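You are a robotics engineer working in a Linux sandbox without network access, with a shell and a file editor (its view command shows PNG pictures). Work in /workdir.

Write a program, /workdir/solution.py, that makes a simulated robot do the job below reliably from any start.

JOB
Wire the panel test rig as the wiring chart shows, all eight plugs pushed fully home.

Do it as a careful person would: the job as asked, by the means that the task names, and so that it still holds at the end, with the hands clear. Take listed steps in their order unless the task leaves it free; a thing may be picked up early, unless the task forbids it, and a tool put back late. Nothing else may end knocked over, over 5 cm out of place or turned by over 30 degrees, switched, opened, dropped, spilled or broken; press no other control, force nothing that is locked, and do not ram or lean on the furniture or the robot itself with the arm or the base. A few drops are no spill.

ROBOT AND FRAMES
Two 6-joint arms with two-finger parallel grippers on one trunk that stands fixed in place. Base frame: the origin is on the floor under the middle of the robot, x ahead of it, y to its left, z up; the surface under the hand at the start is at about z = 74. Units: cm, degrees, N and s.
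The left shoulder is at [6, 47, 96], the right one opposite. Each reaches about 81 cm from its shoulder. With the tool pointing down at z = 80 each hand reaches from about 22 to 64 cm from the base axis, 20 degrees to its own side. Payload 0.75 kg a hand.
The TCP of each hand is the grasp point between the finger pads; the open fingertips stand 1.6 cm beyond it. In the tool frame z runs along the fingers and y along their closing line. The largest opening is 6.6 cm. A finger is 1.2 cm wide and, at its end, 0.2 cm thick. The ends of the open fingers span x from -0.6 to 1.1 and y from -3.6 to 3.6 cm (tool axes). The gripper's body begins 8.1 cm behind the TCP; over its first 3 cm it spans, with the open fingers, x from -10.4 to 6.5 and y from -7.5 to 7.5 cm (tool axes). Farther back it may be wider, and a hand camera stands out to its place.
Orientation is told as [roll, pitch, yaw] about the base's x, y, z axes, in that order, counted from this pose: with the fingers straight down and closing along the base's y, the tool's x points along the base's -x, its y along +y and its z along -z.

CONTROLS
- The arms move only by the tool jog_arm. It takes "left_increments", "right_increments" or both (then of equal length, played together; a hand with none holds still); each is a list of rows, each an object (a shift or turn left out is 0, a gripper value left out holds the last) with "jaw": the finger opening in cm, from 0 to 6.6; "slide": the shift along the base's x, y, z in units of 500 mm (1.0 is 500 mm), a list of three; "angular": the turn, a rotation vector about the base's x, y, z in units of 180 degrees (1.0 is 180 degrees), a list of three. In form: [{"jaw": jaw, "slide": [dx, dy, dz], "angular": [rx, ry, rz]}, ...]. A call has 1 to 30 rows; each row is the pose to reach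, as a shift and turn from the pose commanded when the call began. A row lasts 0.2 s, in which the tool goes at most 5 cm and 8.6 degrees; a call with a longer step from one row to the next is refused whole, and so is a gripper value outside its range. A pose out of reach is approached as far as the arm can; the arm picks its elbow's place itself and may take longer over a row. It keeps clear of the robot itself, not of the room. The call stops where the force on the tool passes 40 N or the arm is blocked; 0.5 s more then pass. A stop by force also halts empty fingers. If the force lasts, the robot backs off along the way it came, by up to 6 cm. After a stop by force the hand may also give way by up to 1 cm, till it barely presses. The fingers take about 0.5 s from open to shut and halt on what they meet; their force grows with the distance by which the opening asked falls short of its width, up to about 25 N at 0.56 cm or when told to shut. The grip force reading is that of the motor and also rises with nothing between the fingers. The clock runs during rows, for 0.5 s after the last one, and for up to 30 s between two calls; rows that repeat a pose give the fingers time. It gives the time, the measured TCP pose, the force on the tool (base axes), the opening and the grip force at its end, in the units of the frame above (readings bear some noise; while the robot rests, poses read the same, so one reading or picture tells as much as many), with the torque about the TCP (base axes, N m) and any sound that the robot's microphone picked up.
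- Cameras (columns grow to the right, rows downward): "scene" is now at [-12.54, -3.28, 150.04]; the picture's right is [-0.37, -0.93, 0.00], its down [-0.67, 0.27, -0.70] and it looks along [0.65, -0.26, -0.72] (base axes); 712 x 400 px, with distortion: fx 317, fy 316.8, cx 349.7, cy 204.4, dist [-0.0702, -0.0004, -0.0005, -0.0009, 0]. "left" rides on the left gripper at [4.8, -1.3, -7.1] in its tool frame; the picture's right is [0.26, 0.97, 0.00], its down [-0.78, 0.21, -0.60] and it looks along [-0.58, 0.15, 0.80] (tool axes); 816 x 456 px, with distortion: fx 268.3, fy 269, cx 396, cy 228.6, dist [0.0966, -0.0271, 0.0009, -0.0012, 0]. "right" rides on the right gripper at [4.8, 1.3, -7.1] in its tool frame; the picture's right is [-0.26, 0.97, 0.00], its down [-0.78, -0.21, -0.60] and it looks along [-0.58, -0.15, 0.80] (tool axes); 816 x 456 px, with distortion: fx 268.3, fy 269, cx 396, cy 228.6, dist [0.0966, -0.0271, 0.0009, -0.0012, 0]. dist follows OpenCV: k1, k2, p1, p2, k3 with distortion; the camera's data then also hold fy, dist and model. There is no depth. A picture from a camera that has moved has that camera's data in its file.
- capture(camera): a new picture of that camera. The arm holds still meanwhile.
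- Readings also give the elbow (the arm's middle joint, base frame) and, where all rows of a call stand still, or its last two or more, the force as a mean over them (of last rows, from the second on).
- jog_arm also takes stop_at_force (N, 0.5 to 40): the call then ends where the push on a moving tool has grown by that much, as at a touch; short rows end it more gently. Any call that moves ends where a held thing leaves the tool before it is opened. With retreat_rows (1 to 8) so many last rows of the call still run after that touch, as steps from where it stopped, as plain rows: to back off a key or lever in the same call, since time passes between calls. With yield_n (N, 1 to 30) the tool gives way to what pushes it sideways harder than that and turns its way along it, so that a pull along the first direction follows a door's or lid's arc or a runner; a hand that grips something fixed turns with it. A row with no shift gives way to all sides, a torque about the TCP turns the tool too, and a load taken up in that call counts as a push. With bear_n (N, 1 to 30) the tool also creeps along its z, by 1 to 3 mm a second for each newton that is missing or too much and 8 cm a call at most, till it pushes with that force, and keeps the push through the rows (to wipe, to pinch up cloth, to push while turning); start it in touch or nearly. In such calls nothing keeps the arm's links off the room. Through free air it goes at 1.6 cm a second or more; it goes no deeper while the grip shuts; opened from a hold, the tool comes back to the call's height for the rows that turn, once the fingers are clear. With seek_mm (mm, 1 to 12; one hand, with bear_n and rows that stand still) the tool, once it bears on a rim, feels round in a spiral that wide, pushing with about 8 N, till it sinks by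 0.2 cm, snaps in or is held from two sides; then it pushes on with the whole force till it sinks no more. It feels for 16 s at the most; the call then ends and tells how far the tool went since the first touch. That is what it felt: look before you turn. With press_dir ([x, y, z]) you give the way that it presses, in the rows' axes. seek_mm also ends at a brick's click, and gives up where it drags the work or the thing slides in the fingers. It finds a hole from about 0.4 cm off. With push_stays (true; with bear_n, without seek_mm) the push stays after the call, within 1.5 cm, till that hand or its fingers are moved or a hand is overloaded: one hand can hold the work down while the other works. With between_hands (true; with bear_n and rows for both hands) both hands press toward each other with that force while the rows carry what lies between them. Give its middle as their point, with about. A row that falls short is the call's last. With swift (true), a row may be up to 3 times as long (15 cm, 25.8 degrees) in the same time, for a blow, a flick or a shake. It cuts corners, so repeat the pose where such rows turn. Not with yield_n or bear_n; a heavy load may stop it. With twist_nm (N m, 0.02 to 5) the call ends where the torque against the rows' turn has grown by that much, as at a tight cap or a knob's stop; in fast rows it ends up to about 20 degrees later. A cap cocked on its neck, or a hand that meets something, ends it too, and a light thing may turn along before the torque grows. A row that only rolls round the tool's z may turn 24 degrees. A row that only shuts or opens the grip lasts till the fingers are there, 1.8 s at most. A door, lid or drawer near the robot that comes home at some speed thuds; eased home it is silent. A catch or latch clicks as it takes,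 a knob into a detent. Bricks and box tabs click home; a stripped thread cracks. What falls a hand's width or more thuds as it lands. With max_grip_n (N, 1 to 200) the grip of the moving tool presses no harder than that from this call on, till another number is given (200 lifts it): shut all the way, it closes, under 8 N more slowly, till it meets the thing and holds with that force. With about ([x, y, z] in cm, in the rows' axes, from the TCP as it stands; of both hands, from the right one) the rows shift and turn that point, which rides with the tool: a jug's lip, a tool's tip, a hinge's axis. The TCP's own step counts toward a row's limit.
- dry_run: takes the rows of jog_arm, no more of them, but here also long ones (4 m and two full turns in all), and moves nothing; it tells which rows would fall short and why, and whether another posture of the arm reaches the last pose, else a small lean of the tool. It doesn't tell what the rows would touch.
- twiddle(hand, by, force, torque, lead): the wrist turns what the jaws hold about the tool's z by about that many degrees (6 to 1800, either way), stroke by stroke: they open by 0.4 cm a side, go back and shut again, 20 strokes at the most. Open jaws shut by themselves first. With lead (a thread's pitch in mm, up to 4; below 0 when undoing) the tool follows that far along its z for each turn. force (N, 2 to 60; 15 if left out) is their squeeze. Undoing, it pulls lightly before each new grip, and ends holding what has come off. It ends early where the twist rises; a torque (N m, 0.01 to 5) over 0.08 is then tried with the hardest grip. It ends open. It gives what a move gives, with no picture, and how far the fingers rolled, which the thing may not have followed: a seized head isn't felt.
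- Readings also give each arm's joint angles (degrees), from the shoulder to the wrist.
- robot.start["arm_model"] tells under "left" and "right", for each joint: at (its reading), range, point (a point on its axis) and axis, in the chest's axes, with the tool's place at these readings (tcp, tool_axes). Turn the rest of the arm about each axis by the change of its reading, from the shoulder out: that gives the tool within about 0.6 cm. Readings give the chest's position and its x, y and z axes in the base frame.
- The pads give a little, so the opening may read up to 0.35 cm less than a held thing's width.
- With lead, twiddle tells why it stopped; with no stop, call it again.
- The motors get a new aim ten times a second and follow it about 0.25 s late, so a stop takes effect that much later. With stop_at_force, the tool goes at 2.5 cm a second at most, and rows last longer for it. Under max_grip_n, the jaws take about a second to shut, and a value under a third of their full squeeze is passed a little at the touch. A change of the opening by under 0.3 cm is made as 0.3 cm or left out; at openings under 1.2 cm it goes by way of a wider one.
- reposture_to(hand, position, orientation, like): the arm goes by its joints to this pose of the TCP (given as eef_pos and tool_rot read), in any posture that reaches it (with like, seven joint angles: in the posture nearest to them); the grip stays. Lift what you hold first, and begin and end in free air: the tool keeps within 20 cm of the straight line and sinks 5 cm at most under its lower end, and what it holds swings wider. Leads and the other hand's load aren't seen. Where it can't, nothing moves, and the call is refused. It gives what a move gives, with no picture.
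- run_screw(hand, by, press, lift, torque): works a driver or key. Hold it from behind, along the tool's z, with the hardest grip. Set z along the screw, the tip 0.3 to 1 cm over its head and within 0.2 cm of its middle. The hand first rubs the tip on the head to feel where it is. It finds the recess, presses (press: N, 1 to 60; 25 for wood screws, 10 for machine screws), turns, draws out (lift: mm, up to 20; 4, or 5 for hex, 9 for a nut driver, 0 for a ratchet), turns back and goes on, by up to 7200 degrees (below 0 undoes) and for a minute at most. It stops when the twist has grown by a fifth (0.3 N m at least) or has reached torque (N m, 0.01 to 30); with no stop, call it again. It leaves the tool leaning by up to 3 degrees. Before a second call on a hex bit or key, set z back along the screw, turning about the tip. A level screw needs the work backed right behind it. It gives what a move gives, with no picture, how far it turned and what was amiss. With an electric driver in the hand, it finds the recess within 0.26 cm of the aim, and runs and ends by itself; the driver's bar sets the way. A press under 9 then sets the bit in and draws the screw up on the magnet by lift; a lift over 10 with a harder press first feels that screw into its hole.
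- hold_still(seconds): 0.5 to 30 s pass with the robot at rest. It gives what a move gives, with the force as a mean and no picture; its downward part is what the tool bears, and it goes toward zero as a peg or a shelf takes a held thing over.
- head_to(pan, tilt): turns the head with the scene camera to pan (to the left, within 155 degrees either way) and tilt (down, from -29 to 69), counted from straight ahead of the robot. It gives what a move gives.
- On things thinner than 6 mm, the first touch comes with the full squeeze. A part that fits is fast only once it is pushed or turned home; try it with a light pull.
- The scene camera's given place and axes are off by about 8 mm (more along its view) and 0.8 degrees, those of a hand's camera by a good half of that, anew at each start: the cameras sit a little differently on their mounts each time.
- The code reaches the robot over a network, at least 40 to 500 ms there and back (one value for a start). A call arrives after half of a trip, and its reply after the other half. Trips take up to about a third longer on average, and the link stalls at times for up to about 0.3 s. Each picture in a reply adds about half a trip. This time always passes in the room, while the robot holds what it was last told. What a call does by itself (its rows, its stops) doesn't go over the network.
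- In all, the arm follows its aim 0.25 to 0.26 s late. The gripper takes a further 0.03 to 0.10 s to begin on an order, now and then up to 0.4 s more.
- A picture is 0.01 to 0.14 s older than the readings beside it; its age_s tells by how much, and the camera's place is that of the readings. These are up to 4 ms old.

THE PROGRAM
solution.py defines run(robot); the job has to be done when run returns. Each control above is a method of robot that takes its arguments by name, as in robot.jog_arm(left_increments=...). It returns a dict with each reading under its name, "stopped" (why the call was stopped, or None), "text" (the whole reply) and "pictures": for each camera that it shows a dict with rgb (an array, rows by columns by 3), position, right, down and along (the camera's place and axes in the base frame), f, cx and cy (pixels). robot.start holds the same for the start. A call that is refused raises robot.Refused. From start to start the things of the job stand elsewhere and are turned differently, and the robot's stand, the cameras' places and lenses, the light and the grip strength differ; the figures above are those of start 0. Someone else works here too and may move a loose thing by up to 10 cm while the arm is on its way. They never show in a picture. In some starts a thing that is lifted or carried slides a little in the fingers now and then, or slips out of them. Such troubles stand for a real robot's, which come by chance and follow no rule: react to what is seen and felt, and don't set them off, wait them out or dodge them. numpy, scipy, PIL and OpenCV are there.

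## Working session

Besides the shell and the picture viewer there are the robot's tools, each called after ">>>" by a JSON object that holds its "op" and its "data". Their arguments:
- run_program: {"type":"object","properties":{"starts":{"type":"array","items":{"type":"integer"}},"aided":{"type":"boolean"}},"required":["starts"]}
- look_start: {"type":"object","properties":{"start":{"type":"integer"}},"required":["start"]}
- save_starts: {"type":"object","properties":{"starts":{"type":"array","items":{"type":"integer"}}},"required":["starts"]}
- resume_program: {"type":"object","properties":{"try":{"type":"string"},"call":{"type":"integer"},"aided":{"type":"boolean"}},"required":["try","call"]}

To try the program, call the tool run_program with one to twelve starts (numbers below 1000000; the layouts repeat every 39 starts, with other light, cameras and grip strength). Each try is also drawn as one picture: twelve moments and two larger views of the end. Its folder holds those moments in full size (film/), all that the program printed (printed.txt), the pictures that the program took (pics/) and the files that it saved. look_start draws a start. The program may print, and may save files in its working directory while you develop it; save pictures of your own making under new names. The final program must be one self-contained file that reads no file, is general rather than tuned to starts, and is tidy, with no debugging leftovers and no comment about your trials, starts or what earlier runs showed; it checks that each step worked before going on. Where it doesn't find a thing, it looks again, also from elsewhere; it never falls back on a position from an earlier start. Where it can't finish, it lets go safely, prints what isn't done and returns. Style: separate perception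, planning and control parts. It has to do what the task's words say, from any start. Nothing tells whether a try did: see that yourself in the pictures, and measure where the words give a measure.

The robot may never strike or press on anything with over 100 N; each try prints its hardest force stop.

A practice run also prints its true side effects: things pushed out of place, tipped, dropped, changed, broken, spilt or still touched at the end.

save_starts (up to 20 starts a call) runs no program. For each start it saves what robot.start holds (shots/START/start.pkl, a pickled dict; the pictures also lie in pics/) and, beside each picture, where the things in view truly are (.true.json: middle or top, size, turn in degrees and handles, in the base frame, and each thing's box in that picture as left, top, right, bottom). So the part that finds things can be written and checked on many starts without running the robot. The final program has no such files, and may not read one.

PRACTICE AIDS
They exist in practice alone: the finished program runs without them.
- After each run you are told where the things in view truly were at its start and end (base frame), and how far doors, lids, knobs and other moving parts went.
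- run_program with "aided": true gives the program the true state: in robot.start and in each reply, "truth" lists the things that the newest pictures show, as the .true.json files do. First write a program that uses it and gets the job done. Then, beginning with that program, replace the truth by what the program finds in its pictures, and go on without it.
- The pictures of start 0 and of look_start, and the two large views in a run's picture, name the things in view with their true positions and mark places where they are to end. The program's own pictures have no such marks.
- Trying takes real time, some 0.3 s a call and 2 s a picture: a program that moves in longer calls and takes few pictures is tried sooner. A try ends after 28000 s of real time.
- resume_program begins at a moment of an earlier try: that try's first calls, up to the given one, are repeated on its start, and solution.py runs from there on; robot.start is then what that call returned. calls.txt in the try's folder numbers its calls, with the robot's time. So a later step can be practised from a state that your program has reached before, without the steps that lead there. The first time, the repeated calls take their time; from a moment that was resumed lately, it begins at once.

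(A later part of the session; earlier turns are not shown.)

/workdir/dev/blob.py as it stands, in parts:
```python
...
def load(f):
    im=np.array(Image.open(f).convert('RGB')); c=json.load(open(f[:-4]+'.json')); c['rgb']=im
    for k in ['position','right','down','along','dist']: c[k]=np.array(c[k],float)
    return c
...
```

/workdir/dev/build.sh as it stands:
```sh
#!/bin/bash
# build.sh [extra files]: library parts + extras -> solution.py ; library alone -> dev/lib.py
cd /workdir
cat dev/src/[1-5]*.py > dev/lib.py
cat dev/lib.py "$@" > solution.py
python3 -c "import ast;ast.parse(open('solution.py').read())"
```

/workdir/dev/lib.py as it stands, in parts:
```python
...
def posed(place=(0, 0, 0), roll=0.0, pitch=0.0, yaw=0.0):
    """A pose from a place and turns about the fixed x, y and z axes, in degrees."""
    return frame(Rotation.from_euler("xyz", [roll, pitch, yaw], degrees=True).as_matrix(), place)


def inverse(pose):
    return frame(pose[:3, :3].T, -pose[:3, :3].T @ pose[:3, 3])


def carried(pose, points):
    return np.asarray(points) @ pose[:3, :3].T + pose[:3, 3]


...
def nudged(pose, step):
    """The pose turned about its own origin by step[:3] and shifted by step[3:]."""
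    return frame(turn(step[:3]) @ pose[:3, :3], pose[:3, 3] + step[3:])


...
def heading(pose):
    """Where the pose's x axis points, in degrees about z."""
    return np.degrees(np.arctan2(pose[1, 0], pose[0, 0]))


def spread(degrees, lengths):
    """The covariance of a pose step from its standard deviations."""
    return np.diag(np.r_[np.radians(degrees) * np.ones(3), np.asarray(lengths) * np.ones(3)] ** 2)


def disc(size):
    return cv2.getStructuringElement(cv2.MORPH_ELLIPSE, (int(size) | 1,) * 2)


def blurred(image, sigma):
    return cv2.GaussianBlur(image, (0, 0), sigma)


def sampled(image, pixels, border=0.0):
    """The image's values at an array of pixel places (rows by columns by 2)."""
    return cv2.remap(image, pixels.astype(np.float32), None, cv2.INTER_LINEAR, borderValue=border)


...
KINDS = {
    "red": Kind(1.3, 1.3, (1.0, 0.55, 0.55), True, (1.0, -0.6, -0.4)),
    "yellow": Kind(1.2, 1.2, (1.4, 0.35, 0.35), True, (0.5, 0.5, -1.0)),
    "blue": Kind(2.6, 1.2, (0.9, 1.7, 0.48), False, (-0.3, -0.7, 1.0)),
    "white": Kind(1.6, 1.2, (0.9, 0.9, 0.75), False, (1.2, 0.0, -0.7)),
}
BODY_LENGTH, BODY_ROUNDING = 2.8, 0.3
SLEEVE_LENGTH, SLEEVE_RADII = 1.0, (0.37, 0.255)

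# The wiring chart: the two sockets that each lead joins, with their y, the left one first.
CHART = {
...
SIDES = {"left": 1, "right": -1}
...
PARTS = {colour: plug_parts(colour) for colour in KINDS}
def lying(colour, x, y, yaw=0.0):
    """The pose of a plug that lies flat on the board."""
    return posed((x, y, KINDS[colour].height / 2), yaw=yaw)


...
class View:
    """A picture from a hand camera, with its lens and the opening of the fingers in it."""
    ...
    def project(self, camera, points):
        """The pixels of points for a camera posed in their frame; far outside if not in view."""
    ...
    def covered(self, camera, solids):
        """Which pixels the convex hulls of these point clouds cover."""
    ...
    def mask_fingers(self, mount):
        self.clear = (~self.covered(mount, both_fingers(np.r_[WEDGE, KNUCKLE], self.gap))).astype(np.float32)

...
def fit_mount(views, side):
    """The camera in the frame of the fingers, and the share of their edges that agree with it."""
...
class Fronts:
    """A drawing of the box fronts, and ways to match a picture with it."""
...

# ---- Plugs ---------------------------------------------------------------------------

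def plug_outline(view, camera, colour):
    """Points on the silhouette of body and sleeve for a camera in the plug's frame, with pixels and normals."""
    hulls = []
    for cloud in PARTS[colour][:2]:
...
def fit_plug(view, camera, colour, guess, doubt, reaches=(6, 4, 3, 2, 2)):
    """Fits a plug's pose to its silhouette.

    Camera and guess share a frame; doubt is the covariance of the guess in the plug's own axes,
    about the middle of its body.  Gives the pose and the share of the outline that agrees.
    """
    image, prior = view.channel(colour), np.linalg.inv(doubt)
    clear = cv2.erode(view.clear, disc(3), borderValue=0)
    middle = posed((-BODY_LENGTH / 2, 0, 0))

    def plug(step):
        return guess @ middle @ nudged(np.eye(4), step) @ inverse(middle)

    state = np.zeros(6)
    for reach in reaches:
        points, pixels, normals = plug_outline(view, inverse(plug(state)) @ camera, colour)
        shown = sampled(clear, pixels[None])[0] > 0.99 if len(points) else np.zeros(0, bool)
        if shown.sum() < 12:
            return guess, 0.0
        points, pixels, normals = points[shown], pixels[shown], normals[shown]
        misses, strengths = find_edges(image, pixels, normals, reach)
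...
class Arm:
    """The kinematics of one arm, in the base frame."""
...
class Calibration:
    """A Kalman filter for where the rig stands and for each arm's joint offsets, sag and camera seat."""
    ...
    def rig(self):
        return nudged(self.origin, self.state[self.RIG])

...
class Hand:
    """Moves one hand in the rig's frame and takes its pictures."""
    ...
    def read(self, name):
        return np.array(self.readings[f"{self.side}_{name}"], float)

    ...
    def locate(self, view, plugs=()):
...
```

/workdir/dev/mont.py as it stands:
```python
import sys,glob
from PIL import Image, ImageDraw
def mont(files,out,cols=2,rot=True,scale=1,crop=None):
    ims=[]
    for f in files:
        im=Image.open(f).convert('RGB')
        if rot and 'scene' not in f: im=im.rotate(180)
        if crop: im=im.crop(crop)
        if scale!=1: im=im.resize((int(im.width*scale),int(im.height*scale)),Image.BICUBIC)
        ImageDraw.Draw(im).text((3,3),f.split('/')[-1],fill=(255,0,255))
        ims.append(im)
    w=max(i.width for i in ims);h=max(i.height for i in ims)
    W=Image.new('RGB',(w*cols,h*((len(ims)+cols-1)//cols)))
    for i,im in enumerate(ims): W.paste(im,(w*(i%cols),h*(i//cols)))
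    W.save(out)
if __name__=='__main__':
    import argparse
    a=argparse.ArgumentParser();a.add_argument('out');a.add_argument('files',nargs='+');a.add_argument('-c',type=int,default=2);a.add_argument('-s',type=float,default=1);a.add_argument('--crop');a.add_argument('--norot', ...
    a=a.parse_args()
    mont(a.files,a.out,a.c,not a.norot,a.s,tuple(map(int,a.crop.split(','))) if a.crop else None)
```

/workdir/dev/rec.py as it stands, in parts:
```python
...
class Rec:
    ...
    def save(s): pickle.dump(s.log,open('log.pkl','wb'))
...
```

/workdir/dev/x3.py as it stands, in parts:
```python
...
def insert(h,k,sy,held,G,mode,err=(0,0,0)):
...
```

View /workdir/view/a.png

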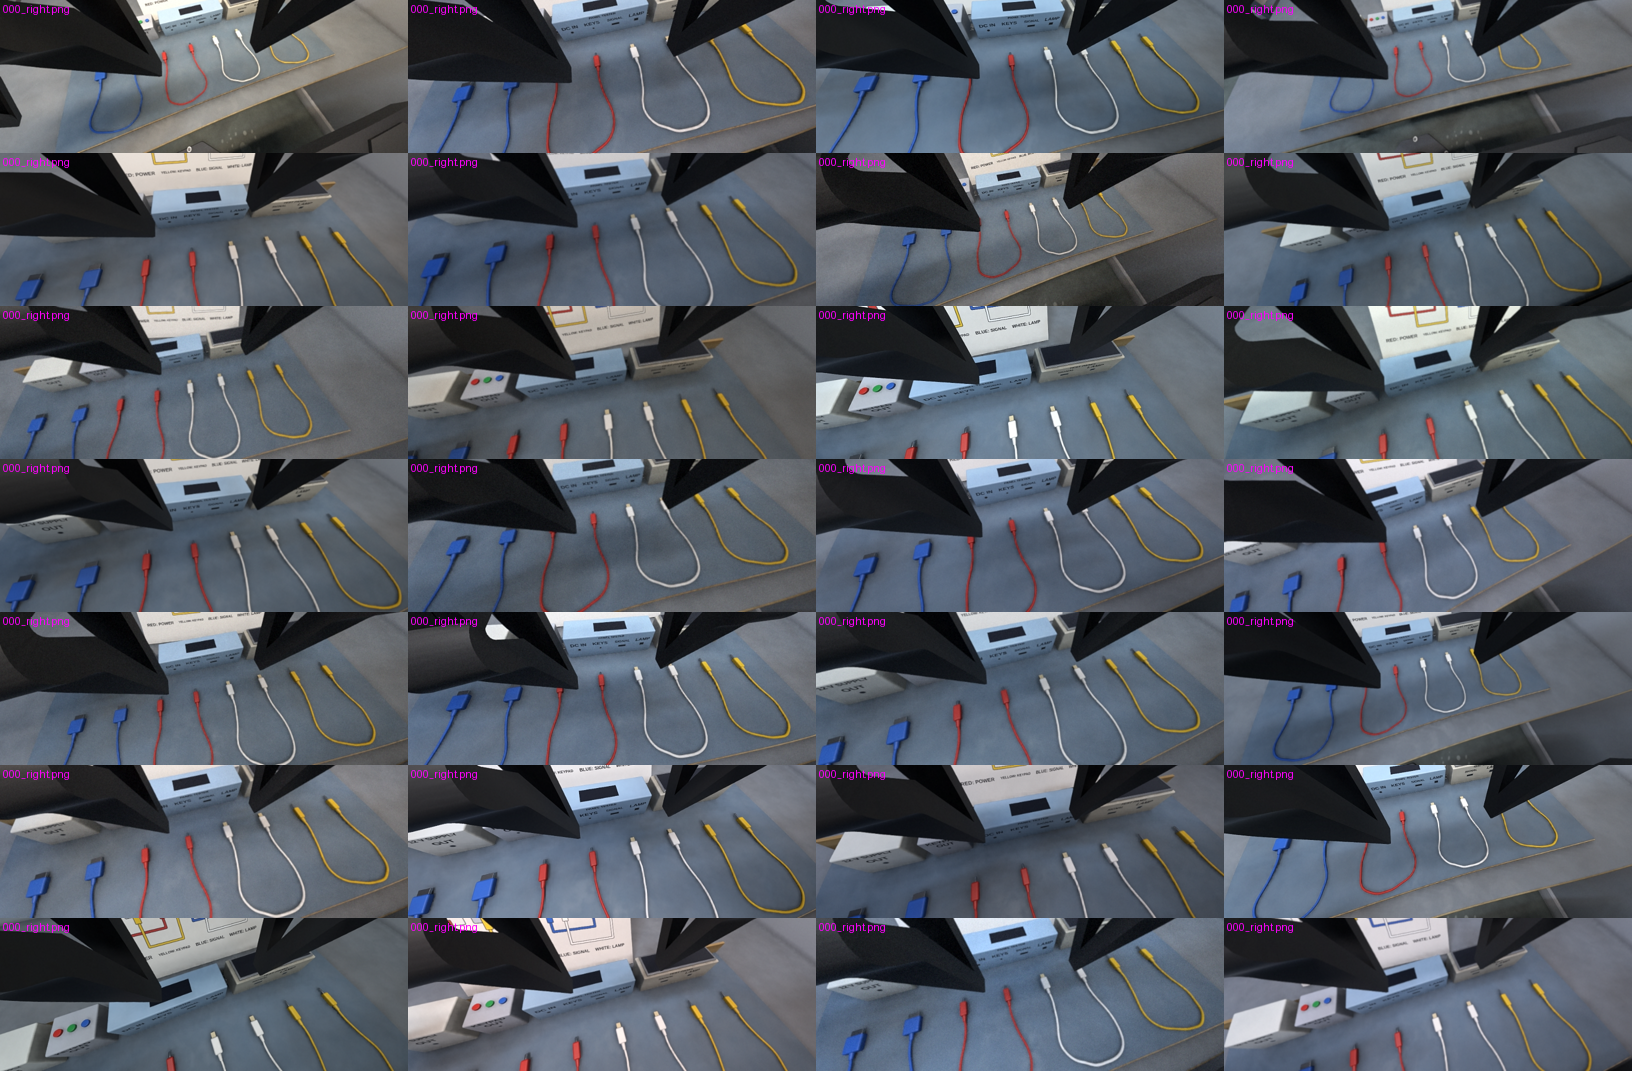

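```bash
cd /workdir && dev/build.sh && cat > dev/t11.py <<'EOF'
import sys,glob,pickle,time,json; sys.path.insert(0,'dev')
from lib import *
np.set_printoptions(suppress=True,precision=2,linewidth=220)
F=Fronts(); out=[]
for s in range(39):
    st=pickle.load(open(f'shots/{s}/start.pkl','rb'))
    t=[t for f in glob.glob(f'shots/{s}/pics/*.true.json') for t in json.load(open(f))['things'] if 'rig' in t['name']][0]
    R=posed((*t['centre'][:2],75),yaw=t['yaw']+90)@posed((8.95,0,0))
    arms={k:Arm(st,k) for k in SIDES}; C=Calibration(arms,posed((50,-12,75)))
    for side in ('right','left'):
        t0=time.time()
        h=Hand(None,side,dict(st),C,F); v=View(st['pictures'][side],h.gap)
        C.mounts[side],q=fit_mount([v],side); v.mask_fingers(h.mount); h.locate(v)
        print(s,side,round(q,2),round(v.likeness,3),round(v.ink,1),v.located,C.rig[:3,3]-R[:3,3],round(heading(C.rig)-heading(R),1),round(time.time()-t0,1),flush=True)
        if v.located: out.append((s,side,v.pose,C.mounts[side]))
pickle.dump(out,open('dev/shotposes.pkl','wb'))
EOF
python3 dev/t11.py
```

```text
0 right 1.0 0.835 15.1 False [-8.05  9.3   0.  ] 0.0 2.9
0 left 0.99 0.881 5.3 True [-0.17 -0.31  0.02] -1.0 2.5
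1 right 1.0 0.94 10.5 True [0.96 1.09 0.13] 0.6 2.7
1 left 0.93 0.899 3.9 True [1.03 1.08 0.15] 1.0 1.4
2 right 1.0 0.946 10.2 True [-0.15 -0.86 -0.01] -2.5 2.7
2 left 0.94 0.146 11.1 False [-0.15 -0.86 -0.01] -2.5 1.7
3 right 0.99 0.755 15.8 False [-6.75 10.5   0.  ] 0.0 2.6
3 left 0.99 0.854 3.4 False [-6.75 10.5   0.  ] 0.0 2.4
4 right 0.96 0.867 17.0 False [ 4.16 -4.89  0.  ] 2.0 2.7
4 left 0.98 0.882 2.8 False [ 4.16 -4.89  0.  ] 2.0 2.4
5 right 0.98 0.879 9.0 False [ 1.65 -0.9   0.  ] 0.0 2.6
5 left 0.96 0.895 6.1 True [-0.02 -0.5   0.07] -3.1 2.8
6 right 0.99 0.856 13.0 False [-5.95 10.16  0.  ] 1.0 3.0
6 left 0.97 0.932 3.1 True [ 0.41 -0.29  0.07] -0.3 2.7
7 right 0.92 0.673 14.2 False [7.35 4.26 0.  ] 1.0 3.2
7 left 1.0 0.885 9.0 True [1.62 0.63 0.04] 1.6 2.8
8 right 0.87 0.638 14.0 False [-6.35  9.84  0.  ] -1.0 3.1
8 left 0.98 0.922 3.1 True [ 0.5   0.31 -0.01] 1.2 2.6
9 right 0.83 0.571 22.3 False [3.56 9.77 0.  ] 3.0 3.1
9 left 0.96 0.906 4.9 True [ 1.1  -0.05 -0.02] 2.1 2.7
10 right 0.82 0.396 22.3 False [2.56 4.51 0.  ] 2.0 2.9
10 left 0.99 0.9 3.5 True [1.25 0.08 0.03] 2.3 2.5
11 right 0.89 0.451 22.0 False [8.25 0.5  0.  ] 0.0 2.8
11 left 0.99 0.923 12.4 True [ 0.93  0.94 -0.02] -0.2 2.7
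12 right 0.96 0.866 11.4 False [ 3.25 -0.84  0.  ] 1.0 3.0
12 left 0.98 0.684 3.5 False [ 3.25 -0.84  0.  ] 1.0 2.8
13 right 0.99 0.875 10.2 False [-6.75  5.5   0.  ] 0.0 2.7
13 left 0.98 0.89 4.8 True [-1.03 -1.37  0.01] -1.7 2.4
14 right 1.0 0.914 10.2 True [1.17 0.15 0.06] 1.1 2.5
14 left 0.68 0.866 3.3 False [1.17 0.15 0.06] 1.1 1.5
15 right 0.98 0.816 13.6 False [-6.25 10.04  0.  ] -1.0 2.7
15 left 0.96 0.805 3.1 False [-6.25 10.04  0.  ] -1.0 2.2
16 right 1.0 0.886 10.2 True [0.67 0.5  0.07] -0.9 2.6
16 left 0.96 0.856 8.4 False [0.67 0.5  0.07] -0.9 1.4
17 right 0.8 0.93 10.2 True [ 0.39 -1.86 -0.08] -3.1 2.5
17 left 0.99 0.888 7.7 True [ 0.15 -0.93 -0.01] -1.1 1.4
18 right 1.0 0.744 10.8 False [3.25 0.5  0.  ] 0.0 2.6
18 left 0.97 0.874 9.6 False [3.25 0.5  0.  ] 0.0 2.6
19 right 1.0 0.834 16.9 False [-8.85  9.    0.  ] 0.0 2.6
19 left 1.0 0.806 6.2 False [-8.85  9.    0.  ] 0.0 2.5
20 right 0.97 0.746 10.5 False [ 4.16 -1.31  0.  ] -2.0 2.7
20 left 0.98 0.856 15.9 False [ 4.16 -1.31  0.  ] -2.0 2.7
21 right 0.99 0.943 10.4 True [-0.08 -0.03 -0.02] -0.1 2.8
21 left 0.94 0.802 7.2 False [-0.08 -0.03 -0.02] -0.1 1.6
22 right 0.79 0.688 19.5 False [8.25 0.5  0.  ] 0.0 2.8
22 left 0.99 0.832 8.2 False [8.25 0.5  0.  ] 0.0 2.7
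23 right 1.0 0.918 15.3 True [-0.11 -0.02  0.02] -1.8 2.7
23 left 0.98 0.842 5.2 False [-0.11 -0.02  0.02] -1.8 1.2
24 right 0.83 0.568 19.0 False [7.25 4.1  0.  ] 0.0 2.8
24 left 0.98 0.912 9.0 True [2.59 1.13 0.11] 0.6 2.8
25 right 0.84 0.821 22.7 False [3.25 5.5  0.  ] 0.0 2.8
25 left 1.0 0.952 6.9 True [1.01 0.56 0.01] 0.8 2.5
26 right 0.99 0.881 9.1 True [ 0.05  1.2  -0.01] 2.2 2.7
26 left 0.98 0.863 9.1 False [ 0.05  1.2  -0.01] 2.2 1.5
27 right 0.87 0.501 20.7 False [7.25 4.04 0.  ] -1.0 2.7
27 left 1.0 0.388 11.2 False [7.25 4.04 0.  ] -1.0 2.6
28 right 1.0 0.878 10.2 False [-1.05 -4.64  0.  ] 1.0 2.6
28 left 0.98 0.919 7.2 True [-0.16 -1.21  0.02] -1.6 2.6
29 right 0.99 0.946 10.2 True [ 1.31 -1.2   0.07] -2.1 2.6
29 left 0.98 0.878 9.2 False [ 1.31 -1.2   0.07] -2.1 1.5
30 right 1.0 0.906 11.6 True [0.78 0.27 0.08] 0.8 2.5
30 left 0.99 0.837 6.3 False [0.78 0.27 0.08] 0.8 1.3
31 right 0.44 0.85 13.4 False [-5.65  4.76  0.  ] 1.0 2.9
31 left 0.97 0.949 2.3 False [-5.65  4.76  0.  ] 1.0 2.5
32 right 1.0 0.889 9.8 True [ 0.36  0.81 -0.02] 2.1 2.9
32 left 0.99 0.854 10.9 False [ 0.36  0.81 -0.02] 2.1 1.4
33 right 0.99 0.898 10.5 True [ 0.73 -1.04  0.01] -0.8 2.9
33 left 1.0 0.934 3.4 True [ 0.49 -0.4   0.01] -0.2 1.5
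34 right 0.99 0.889 8.7 True [ 0.56 -0.04  0.02] -0.4 2.8
34 left 1.0 0.805 6.2 False [ 0.56 -0.04  0.02] -0.4 1.5
35 right 1.0 0.932 9.5 True [0.66 0.62 0.02] 2.2 2.8
35 left 0.99 0.881 6.2 True [ 1.01 -0.21  0.09] -0.3 1.2
36 right 0.99 0.817 13.2 False [-6.84 10.81  0.  ] 2.0 2.8
36 left 0.98 0.797 3.3 False [-6.84 10.81  0.  ] 2.0 2.4
37 right 0.99 0.937 10.2 True [1.07 0.41 0.12] -0.5 2.6
37 left 0.98 0.912 2.3 False [1.07 0.41 0.12] -0.5 1.5
38 right 0.99 0.904 14.9 True [0.65 0.96 0.09] 1.1 2.7
38 left 1.0 0.935 4.1 True [0.92 1.11 0.1 ] 1.5 1.2
```

```bash
cd /workdir && cat > dev/t12.py <<'EOF'
import sys,glob,pickle,time,json; sys.path.insert(0,'dev')
from lib import *
from PIL import Image
np.set_printoptions(suppress=True,precision=2,linewidth=220)
D={k:[] for k in KINDS}; B=[]
for s in range(39):
  for side in ('right','left'):
    im=np.array(Image.open(f'shots/{s}/pics/000_{side}.png').convert('RGB')); T=json.load(open(f'shots/{s}/pics/000_{side}.true.json'))['things']
    bg=cv2.medianBlur(im,61).astype(float)
    for t in T:
        if t['name'].endswith(' plug'):
            l,u,r,b=t['box']
            if min(l,u)<20 or r>796 or b>436: continue
            p=im[u-3:b+3,l-3:r+3].reshape(-1,3).astype(float); g=bg[(u+b)//2,(l+r)//2]
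            if (p.mean(1)<45).mean()>.03 or g.mean()<55: continue
            k=t['name'].split()[0]; c=p@KINDS[k].mix; q=np.median(p[c>np.percentile(c,85)],0)
            D[k].append(np.log((q+10)/(g+10))); B.append(g)
for k,v in D.items():
    v=np.array(v); print(k,len(v),'mean',v.mean(0),'sd',v.std(0),'R-G',np.percentile(v[:,0]-v[:,1],[0,5,50,95,100]),'G-B',np.percentile(v[:,1]-v[:,2],[0,5,50,95,100]),'G',np.percentile(v[:,1],[0,5,50,95,100]))
B=np.array(B); print(np.percentile(B,[0,5,50,95,100],axis=0))
EOF
python3 dev/t12.py
```

```text
Traceback (most recent call last):
  File "/workdir/dev/t12.py", line 12, in <module>
    l,u,r,b=t['box']
            ~^^^^^^^
KeyError: 'box'
```

```bash
cd /workdir && sed -i "s/if t\['name'\].endswith(' plug'):/if t['name'].endswith(' plug') and 'box' in t:/" dev/t12.py && python3 dev/t12.py
```

```text
red 45 mean [ 0.58 -0.45 -0.62] sd [0.04 0.1  0.1 ] R-G [0.83 0.9  1.04 1.11 1.14] G-B [0.13 0.14 0.17 0.19 0.19] G [-0.61 -0.57 -0.48 -0.28 -0.18]
yellow 44 mean [ 0.68  0.4  -0.68] sd [0.05 0.04 0.03] R-G [0.22 0.25 0.28 0.3  0.3 ] G-B [0.97 1.01 1.08 1.14 1.17] G [0.33 0.33 0.4  0.46 0.47]
blue 70 mean [-0.34 -0.05  0.36] sd [0.13 0.06 0.04] R-G [-0.45 -0.39 -0.3  -0.17 -0.11] G-B [-0.47 -0.46 -0.4  -0.35 -0.34] G [-0.15 -0.13 -0.05  0.05  0.08]
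white 81 mean [0.76 0.63 0.5 ] sd [0.07 0.06 0.07] R-G [0.06 0.1  0.13 0.15 0.19] G-B [0.05 0.09 0.12 0.17 0.25] G [0.41 0.49 0.64 0.69 0.71]
[[ 68.    77.    89.  ]
 [ 75.    86.    98.95]
 [ 97.   111.   126.  ]
 [127.05 147.05 161.05]
 [156.   166.   179.  ]]
```

```bash
cd /workdir && python3 dev/mont.py view/a.png -c 2 -s 0.9 runs/011_start2/pics/{003,011,018,022,038}_right.png runs/011_start2/pics/{067,081,118}_left.png
```

```text
(no output)
```

View /workdir/view/a.png

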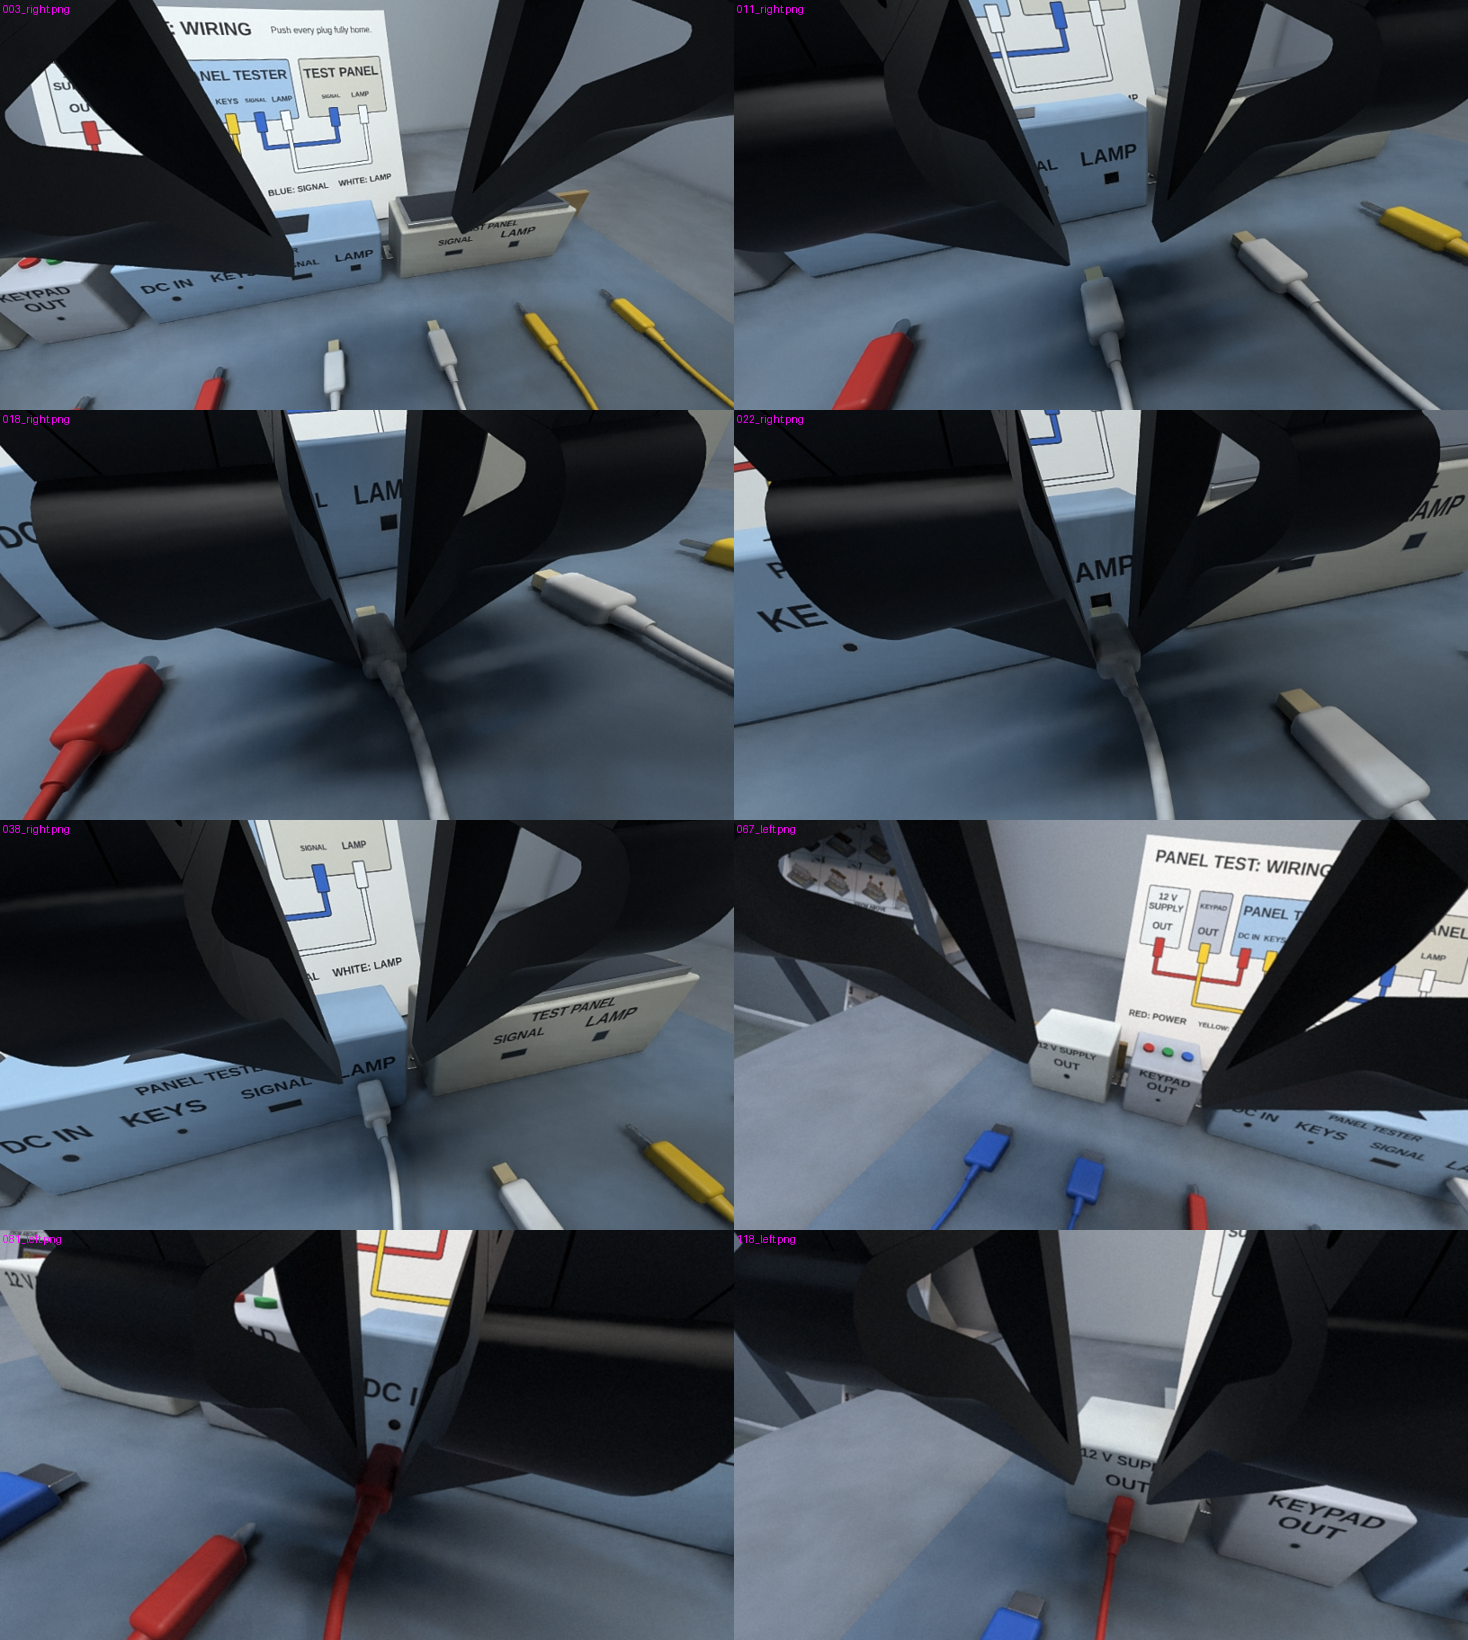

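```bash
cd /workdir && cat > dev/src/34_board.py <<'EOF'
# ---- The leads on the board ----------------------------------------------------------

Sighting = namedtuple("Sighting", "colour pose quality")


class BoardMap:
    """A picture redrawn from straight above, as the share of each cell that each lead's colour fills."""

    CELL, CORNER, SIZE = 0.1, np.array([-32.0, -46.0, 0.5]), (320, 920)
    POINTS = CORNER + CELL * np.stack([*np.indices(SIZE), np.zeros(SIZE)], -1)

    def __init__(self, view, plugs=()):
        self.view = view
        solids = [carried(pose, part) for colour, pose in plugs for part in PARTS[colour]]
        usable = cv2.erode(view.clear * ~view.covered(view.pose, solids), disc(7), borderValue=0)
        pixels = view.project(view.pose, self.POINTS)
        self.shown, top = sampled(usable, pixels) > 0.99, sampled(blurred(view.rgb, 0.6), pixels)
        usual = np.median(top[self.shown], 0) if self.shown.any() else np.ones(3)
        self.shown &= top.max(2) > 0.35 * usual.max()
        top[~self.shown] = usual
        ground = cv2.medianBlur(top.astype(np.uint8), 71).astype(np.float32)
        red, green, blue = np.log((top + 10) / (ground + 10)).transpose(2, 0, 1)
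        shares = {"red": (red - green - 0.3 * np.maximum(green - blue, 0)) / 0.8,
                  "yellow": (green - blue - 0.2 * np.maximum(red - green, 0)) / 0.8,
                  "blue": (blue - red) / 0.55,
                  "white": np.minimum(red, 2 * blue + 0.3) / 0.55}
        self.shares = {colour: np.clip(share, 0, 1) * self.shown for colour, share in shares.items()}

    def outline(self, colour, spot, yaw, half):
        """What a plug with its middle at a spot adds to the map (1), and where its cable cannot be (-1)."""
        pose = lying(colour, *spot[:2], yaw) @ posed((BODY_LENGTH / 2, 0, 0))
        stub = np.array(list(itertools.product((0, 1.8), (-0.2, 0.2), (-0.3, 0.0))))
        eye, canvas = self.view.pose[:3, 3], np.zeros((2 * half + 1,) * 2, np.float32)
        for cloud, value in ((stub + [KINDS[colour].tip[0] + 0.3, 0, 0], -1), (PARTS[colour][0][::5], 1),
                             (PARTS[colour][1][::4], 1), (stub - [BODY_LENGTH + SLEEVE_LENGTH + 1.8, 0, 0], 1)):
            rays = carried(pose, cloud) - eye
            cells = (eye + rays * (spot[2] - eye[2]) / rays[:, 2:] - spot)[:, 1::-1] / self.CELL + half
            cv2.fillConvexPoly(canvas, cv2.convexHull(np.round(cells * 8).astype(np.int32)), value, shift=3)
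        return canvas

    def plugs(self, colour):
        """The plugs of one colour that lie in view."""
        half, slack = 52, 10
        share = self.shares[colour]
        kernel = disc(12).astype(np.float32)
        fullness = cv2.filter2D(share, -1, kernel / kernel.sum())
        evidence = np.pad((2 * share - 0.9) * self.shown, half + slack).astype(np.float32)
        found = []
        for _ in range(5):
            row, column = np.unravel_index(fullness.argmax(), fullness.shape)
            if fullness[row, column] < 0.62:
                break
            spot = self.POINTS[row, column]
            patch = evidence[row:row + 2 * (half + slack) + 1, column:column + 2 * (half + slack) + 1]
            guesses = []
            for yaw in range(0, 360, 12):
                scores = cv2.matchTemplate(patch, self.outline(colour, spot, yaw, half), cv2.TM_CCORR)
                shift = (np.array(np.unravel_index(scores.argmax(), scores.shape)) - slack) * self.CELL
                guesses.append((scores.max(), *(spot[:2] + shift), yaw))
            _, x, y, yaw = max(guesses)
            pose, quality = fit_plug(self.view, self.view.pose, colour, lying(colour, x, y, yaw) @ inverse(MIDDLE),
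                                     LYING_DOUBT, (4, 3, 2, 2))
            fullness[np.hypot(*(self.POINTS[..., :2] - spot[:2]).T).T < (2.2 if quality > 0.6 else 1.0)] = 0
            if quality > 0.6:
                found.append(Sighting(colour, pose, quality))
        return found


EOF
python3 - <<'EOF'
import re
p='/workdir/dev/src/32_plugs.py'; s=open(p).read()
s=s.replace('''    middle = posed((-BODY_LENGTH / 2, 0, 0))

    def plug(step):
        return guess @ middle @ nudged(np.eye(4), step) @ inverse(middle)
''','''
    def plug(step):
        return guess @ MIDDLE @ nudged(np.eye(4), step) @ inverse(MIDDLE)
''')
s=s.replace('''# ---- Plugs ---------------------------------------------------------------------------
''','''# ---- Plugs ---------------------------------------------------------------------------

LYING_DOUBT = spread([1, 1, 10], [0.5, 0.5, 0.01])

''')
open(p,'w').write(s)
p='/workdir/dev/src/20_model.py'; s=open(p).read()
s=s.replace('''SLEEVE_LENGTH, SLEEVE_RADII = 1.0, (0.37, 0.255)
''','''SLEEVE_LENGTH, SLEEVE_RADII = 1.0, (0.37, 0.255)
MIDDLE = posed((-BODY_LENGTH / 2, 0, 0))
''')
open(p,'w').write(s)
EOF
dev/build.sh && cat > dev/t13.py <<'EOF'
import sys,glob,pickle,time,json; sys.path.insert(0,'dev')
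from lib import *
from PIL import Image
np.set_printoptions(suppress=True,precision=2,linewidth=220)
Y={'blue':(31.5,22.5),'red':(13.5,4.5),'white':(-4.5,-13.5),'yellow':(-22.5,-31.5)}
ims=[]
for s,side,pose,mount in pickle.load(open('dev/shotposes.pkl','rb')):
    st=pickle.load(open(f'shots/{s}/start.pkl','rb')); v=View(st['pictures'][side],6.6); v.pose=pose; v.mask_fingers(mount)
    t0=time.time(); M=BoardMap(v); t1=time.time(); o=''
    for k in KINDS:
        for g in M.plugs(k):
            dy=min((g.pose[1,3]-y for y in Y[k]),key=abs); bad=abs(dy)>1.5 or abs(g.pose[0,3]+6.46)>1.5 or abs(heading(g.pose))>10
            o+=f" {'!!' if bad else ''}{k[0]}({g.pose[0,3]+6.46:.1f},{dy:.1f},{heading(g.pose):.0f},{g.quality:.2f})"
    print(s,side[0],f'{t1-t0:.1f} {time.time()-t1:.1f}',o,flush=True)
    col={'red':(255,0,0),'yellow':(255,255,0),'blue':(0,80,255),'white':(255,255,255)}
    im=sum(M.shares[k][...,None]*col[k] for k in KINDS)+(~M.shown)[...,None]*np.array([40,0,40]); ims.append(cv2.resize(np.clip(im,0,255).astype(np.uint8)[::-1,::-1],None,fx=.5,fy=.5,interpolation=cv2.INTER_AREA))
ims=ims[:32]
Image.fromarray(np.vstack([np.hstack(ims[i:i+4]) for i in range(0,32,4)])).save('view/a.png')
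EOF
python3 dev/t13.py
```

```text
0 l 0.1 0.2  b(-0.0,-0.0,-0,0.96) b(-0.0,0.0,1,0.96) b(0.0,0.0,1,0.96) b(0.0,-0.0,-0,0.98)
1 r 0.1 0.4  r(-0.0,0.0,1,0.98) r(-0.0,0.0,1,1.00) !!y(-2.8,-0.3,-142,0.87) b(0.1,-0.1,-1,1.00) w(0.3,-0.1,-2,0.79) w(0.8,-0.2,-3,0.65)
1 l 0.1 0.4  r(0.0,-0.0,0,1.00) r(0.0,0.0,-0,0.70) r(0.0,0.0,0,1.00) r(0.0,-0.0,-0,0.70) b(-0.0,0.0,1,0.86) b(0.0,-0.0,-0,0.91) b(-0.0,0.0,1,0.90) b(0.0,-0.0,-0,0.93) w(0.5,0.0,1,0.63) w(0.9,-0.0,0,0.68)
2 r 0.0 0.5  r(-0.0,-0.0,-0,1.00) r(-0.1,-0.0,-0,0.98) y(-0.0,0.2,-1,1.00) y(-0.0,0.1,-1,1.00) y(-0.0,0.2,-0,1.00) y(-0.0,0.1,-1,1.00) b(0.1,-0.1,-1,0.95) !!w(-2.3,-0.9,-131,0.67)
5 l 0.1 0.5  r(-0.0,0.0,-0,1.00) r(-0.0,0.0,-1,0.79) r(-0.0,0.1,0,1.00) b(0.0,0.1,1,0.88) b(0.0,0.0,-0,0.93) b(-0.0,0.1,1,0.86) b(0.0,-0.0,-0,0.96)
6 l 0.1 0.3  r(0.0,0.1,0,1.00) r(0.0,0.1,0,1.00) r(0.1,0.0,1,1.00) b(0.0,-0.0,0,0.94) b(0.0,-0.0,0,0.91) w(0.1,0.1,0,0.86) w(0.9,0.1,1,0.64)
7 l 0.0 0.4  r(-0.0,0.0,-0,1.00) r(-0.0,0.0,-0,0.73) r(-0.0,0.0,-0,1.00) b(-0.0,0.1,1,0.88) b(-0.0,-0.0,-0,0.96) b(-0.0,0.1,1,0.92) b(0.0,0.0,-0,1.00) w(0.0,0.1,-0,0.90) w(0.8,0.1,1,0.67)
8 l 0.0 0.3  r(0.1,0.0,0,1.00) b(-0.0,0.0,0,0.83) b(0.0,0.0,0,0.83) !!w(-2.7,0.1,174,0.89) w(0.8,-0.0,0,0.71)
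9 l 0.1 0.3  r(-0.0,0.1,-0,1.00) r(-0.0,0.0,-0,1.00) r(-0.0,0.1,-1,1.00) r(-0.0,0.0,-0,1.00) b(0.0,0.0,1,0.94) b(0.0,-0.0,-0,0.97) b(0.0,0.0,0,0.97)
10 l 0.1 0.3  r(0.0,0.1,0,1.00) r(0.0,0.0,0,0.71) r(0.0,0.1,0,1.00) b(-0.0,0.0,1,0.91) b(0.0,-0.0,0,0.98) b(-0.0,0.0,1,0.91) w(0.2,0.1,1,0.77) w(0.9,0.1,1,0.62)
11 l 0.1 0.3  r(-0.0,0.0,0,0.98) !!r(0.0,0.2,22,0.81) b(-0.0,0.0,0,1.00) b(-0.0,-0.0,-0,0.99) b(-0.0,-0.0,-0,1.00)
13 l 0.1 0.4  b(-0.0,0.0,1,0.86) b(-0.0,-0.0,-0,0.91) b(-0.0,0.0,1,0.86) b(0.0,-0.0,-0,0.96)
14 r 0.1 0.6  r(0.0,-0.0,-0,1.00) r(0.0,-0.1,-1,0.71) r(-0.0,-0.0,-0,1.00) y(-0.0,0.1,-0,1.00) y(0.1,0.1,-0,1.00) b(0.0,-0.1,-0,0.93) b(0.0,-0.1,-0,0.97) b(0.0,-0.1,0,0.97) b(0.0,-0.0,-0,0.89) w(0.3,-0.3,-4,0.69) !!w(-2.7,-0.7,-130,0.71)
16 r 0.1 0.6  r(-0.0,0.1,2,0.89) r(-0.0,-0.0,-0,1.00) y(-0.0,0.1,-1,1.00) y(-0.0,0.0,-1,1.00) y(0.0,0.1,-1,1.00) b(0.0,-0.0,1,0.83) b(0.0,-0.1,0,0.97) b(0.0,-0.1,0,0.97) b(0.0,-0.0,1,0.83) w(0.0,0.0,-0,0.63) w(0.0,-0.1,-1,0.91) w(0.3,-0.1,-2,0.81)
17 r 0.1 0.6  r(-0.0,-0.0,-0,1.00) r(-0.1,-0.1,-1,0.72) y(0.0,0.1,-1,1.00) y(-0.0,0.1,-0,1.00) y(0.0,0.1,-1,1.00) y(0.0,0.1,-0,1.00) b(0.2,-0.1,-0,1.00) b(-0.0,-0.1,-0,0.98) b(-0.0,-0.1,-0,0.98) w(0.4,-0.3,-5,0.64)
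17 l 0.1 0.4  r(-0.0,0.1,-0,1.00) r(-0.0,-0.0,-1,0.98) r(-0.0,0.1,-0,1.00) r(-0.0,-0.0,-1,0.96) b(-0.0,0.0,0,0.93) b(-0.0,-0.0,-0,0.97) b(-0.0,0.0,0,0.95) w(0.5,0.1,1,0.68)
21 r 0.1 0.6  r(-0.0,-0.0,0,1.00) r(-0.0,0.0,0,0.98) y(-0.0,0.1,0,1.00) y(-0.0,0.1,0,1.00) y(0.0,0.1,0,1.00) y(0.0,0.1,0,1.00) b(-0.0,-0.0,1,0.85) b(0.0,-0.0,0,0.97) b(-0.0,-0.0,1,0.84) b(0.0,-0.0,0,0.97) w(0.0,0.1,1,0.69) w(-0.0,-0.0,-0,0.65)
23 r 0.1 0.5  r(-0.0,0.0,0,1.00) r(-0.1,0.0,0,1.00) w(0.4,-0.1,-1,0.81) w(0.7,-0.4,-5,0.68) w(0.8,-0.1,-2,0.75)
24 l 0.1 0.5  r(-0.0,0.0,-0,1.00) r(-0.0,-0.0,-1,0.94) r(-0.0,0.0,-0,1.00) b(-0.0,0.1,1,0.88) b(-0.0,-0.0,-0,0.89) b(0.0,0.1,2,0.90) b(0.0,-0.0,-0,0.93) w(0.0,0.1,0,0.93) w(0.3,-0.7,-1,0.61) w(0.8,0.0,-1,0.68)
25 l 0.1 0.3  r(-0.0,0.0,-1,1.00) b(0.0,-0.0,0,1.00) b(0.0,0.0,0,0.75) b(0.0,0.0,0,0.75) b(0.0,0.0,0,0.99)
26 r 0.1 0.8  r(-0.0,-0.0,0,0.74) r(-0.0,-0.0,-0,1.00) r(-0.0,-0.0,-0,0.98) y(-0.0,0.1,-0,1.00) y(-0.0,0.0,-1,1.00) y(0.0,0.1,-0,1.00) y(-0.0,0.0,-1,1.00) b(0.0,-0.1,-0,0.95) b(0.0,-0.1,-0,0.95) b(0.0,-0.1,-0,0.95) b(0.0,-0.1,-1,0.91) w(0.1,-0.1,-3,0.86) w(0.4,-0.2,-4,0.71)
28 l 0.1 0.4  r(-0.0,0.1,-0,1.00) r(-0.0,0.0,-0,0.79) r(-0.0,0.0,-0,0.72) r(-0.0,0.1,-0,1.00) b(-0.0,0.0,0,0.91) b(0.1,-0.1,-2,0.97) b(-0.0,0.0,0,0.91) w(0.3,0.1,1,0.69) w(0.9,0.1,1,0.65)
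29 r 0.1 0.4  r(-0.1,-0.0,-0,0.97) y(0.0,0.1,0,1.00) !!y(-3.1,-0.6,-132,0.64) !!b(-2.7,1.1,130,0.65) w(0.7,-0.3,-3,0.76) w(0.8,-0.3,-4,0.74)
30 r 0.1 0.7  r(-0.0,0.0,1,1.00) r(0.0,-0.0,-0,1.00) r(-0.4,0.0,-0,0.72) y(-0.0,0.0,-0,1.00) y(-0.1,-0.0,-1,0.96) y(-0.0,0.0,-1,1.00) b(0.2,-0.0,-0,0.94) b(0.0,-0.0,-0,0.97) b(0.0,-0.0,-0,0.97) b(0.2,-0.0,0,0.94) w(0.4,-0.0,-0,0.76) w(0.3,-0.3,-5,0.63) w(0.4,-0.0,0,0.73)
32 r 0.1 0.8  r(-0.0,0.0,1,0.83) r(-0.0,-0.0,0,1.00) r(-0.1,-0.0,-0,1.00) y(-0.0,0.1,-1,1.00) y(0.0,0.1,-0,1.00) y(0.0,0.0,-0,1.00) y(0.0,0.1,-1,1.00) b(-0.0,-0.0,0,0.97) b(0.0,-0.1,0,0.98) b(-0.0,-0.0,0,0.96) b(0.0,-0.1,0,0.99) w(0.0,-0.0,-1,0.66) w(0.8,-0.4,-5,0.64)
33 r 0.1 0.6  r(0.0,0.0,1,0.96) r(0.0,0.1,1,1.00) r(0.0,0.0,1,0.98) y(-0.0,0.0,-1,1.00) y(-0.0,-0.0,-2,0.98) y(-0.0,0.0,-1,1.00) b(0.0,-0.1,0,0.99) b(0.0,-0.1,0,0.99) b(0.0,-0.1,-0,0.98) b(0.0,-0.1,-0,0.97) b(0.0,-0.1,-0,0.96) w(0.0,-0.0,-1,0.92) w(-0.0,0.0,0,0.66) w(0.2,-0.1,-1,0.84)
33 l 0.1 0.4  r(0.0,0.0,0,1.00) r(-0.0,0.0,0,1.00) r(0.0,0.0,-0,1.00) r(-0.0,0.0,0,1.00) b(0.0,0.0,0,0.87) b(0.0,-0.0,-0,0.87) b(0.0,0.0,0,0.87) w(0.1,0.0,0,0.89) w(0.8,0.1,1,0.66)
34 r 0.0 0.6  r(-0.0,0.0,1,0.80) r(-0.0,0.0,0,1.00) y(0.0,0.1,-0,1.00) y(-0.0,0.1,-0,1.00) y(0.0,0.1,-0,1.00) b(0.0,0.0,0,0.97) b(0.0,0.0,0,0.99) b(0.0,0.0,0,0.99) b(0.0,0.0,0,0.97) w(0.0,-0.1,-1,0.92) w(0.0,0.0,0,0.64) w(0.2,-0.2,-3,0.75)
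35 r 0.1 0.7  r(-0.0,-0.0,0,0.79) r(-0.0,-0.0,-0,1.00) r(-0.1,-0.0,-0,1.00) y(-0.0,0.1,-0,1.00) y(-0.0,0.1,0,1.00) y(-0.0,0.1,-0,1.00) y(-0.0,0.1,-0,1.00) b(0.0,-0.1,-0,0.96) b(0.0,-0.1,-0,0.92) b(0.0,-0.1,-0,0.94) b(0.0,-0.1,-0,0.96) w(0.0,0.0,0,0.67) w(0.3,-0.3,-5,0.60)
35 l 0.1 0.5  r(0.1,-0.1,0,0.79) r(-0.0,-0.2,-2,0.96) r(0.0,-0.2,-2,1.00) b(-0.0,0.1,1,0.98) b(-0.0,0.0,0,0.87) b(0.0,0.1,1,0.98)
37 r 0.1 0.6  r(-0.0,-0.0,-0,1.00) r(-0.2,0.2,4,0.75) y(-0.0,0.1,-1,1.00) y(-0.0,0.1,-0,1.00) y(-0.0,0.1,-1,1.00) y(-0.0,0.1,-1,1.00) b(0.1,-0.1,-0,1.00) b(0.0,-0.1,0,0.99) b(0.0,-0.1,0,0.99) b(0.2,-0.1,-0,0.96)
38 r 0.1 0.5  r(-0.0,0.0,1,0.97) r(-0.1,-0.0,-0,1.00) r(-0.5,0.0,2,0.74) w(0.5,-0.2,-3,0.74) w(0.8,-0.3,-4,0.77)
38 l 0.1 0.3  r(-0.0,-0.0,0,1.00) b(0.0,-0.1,-2,0.84) b(0.0,0.0,0,0.88) b(0.0,0.0,0,0.90) b(0.0,-0.1,-2,0.81) !!w(-2.8,-0.1,178,0.94)
```

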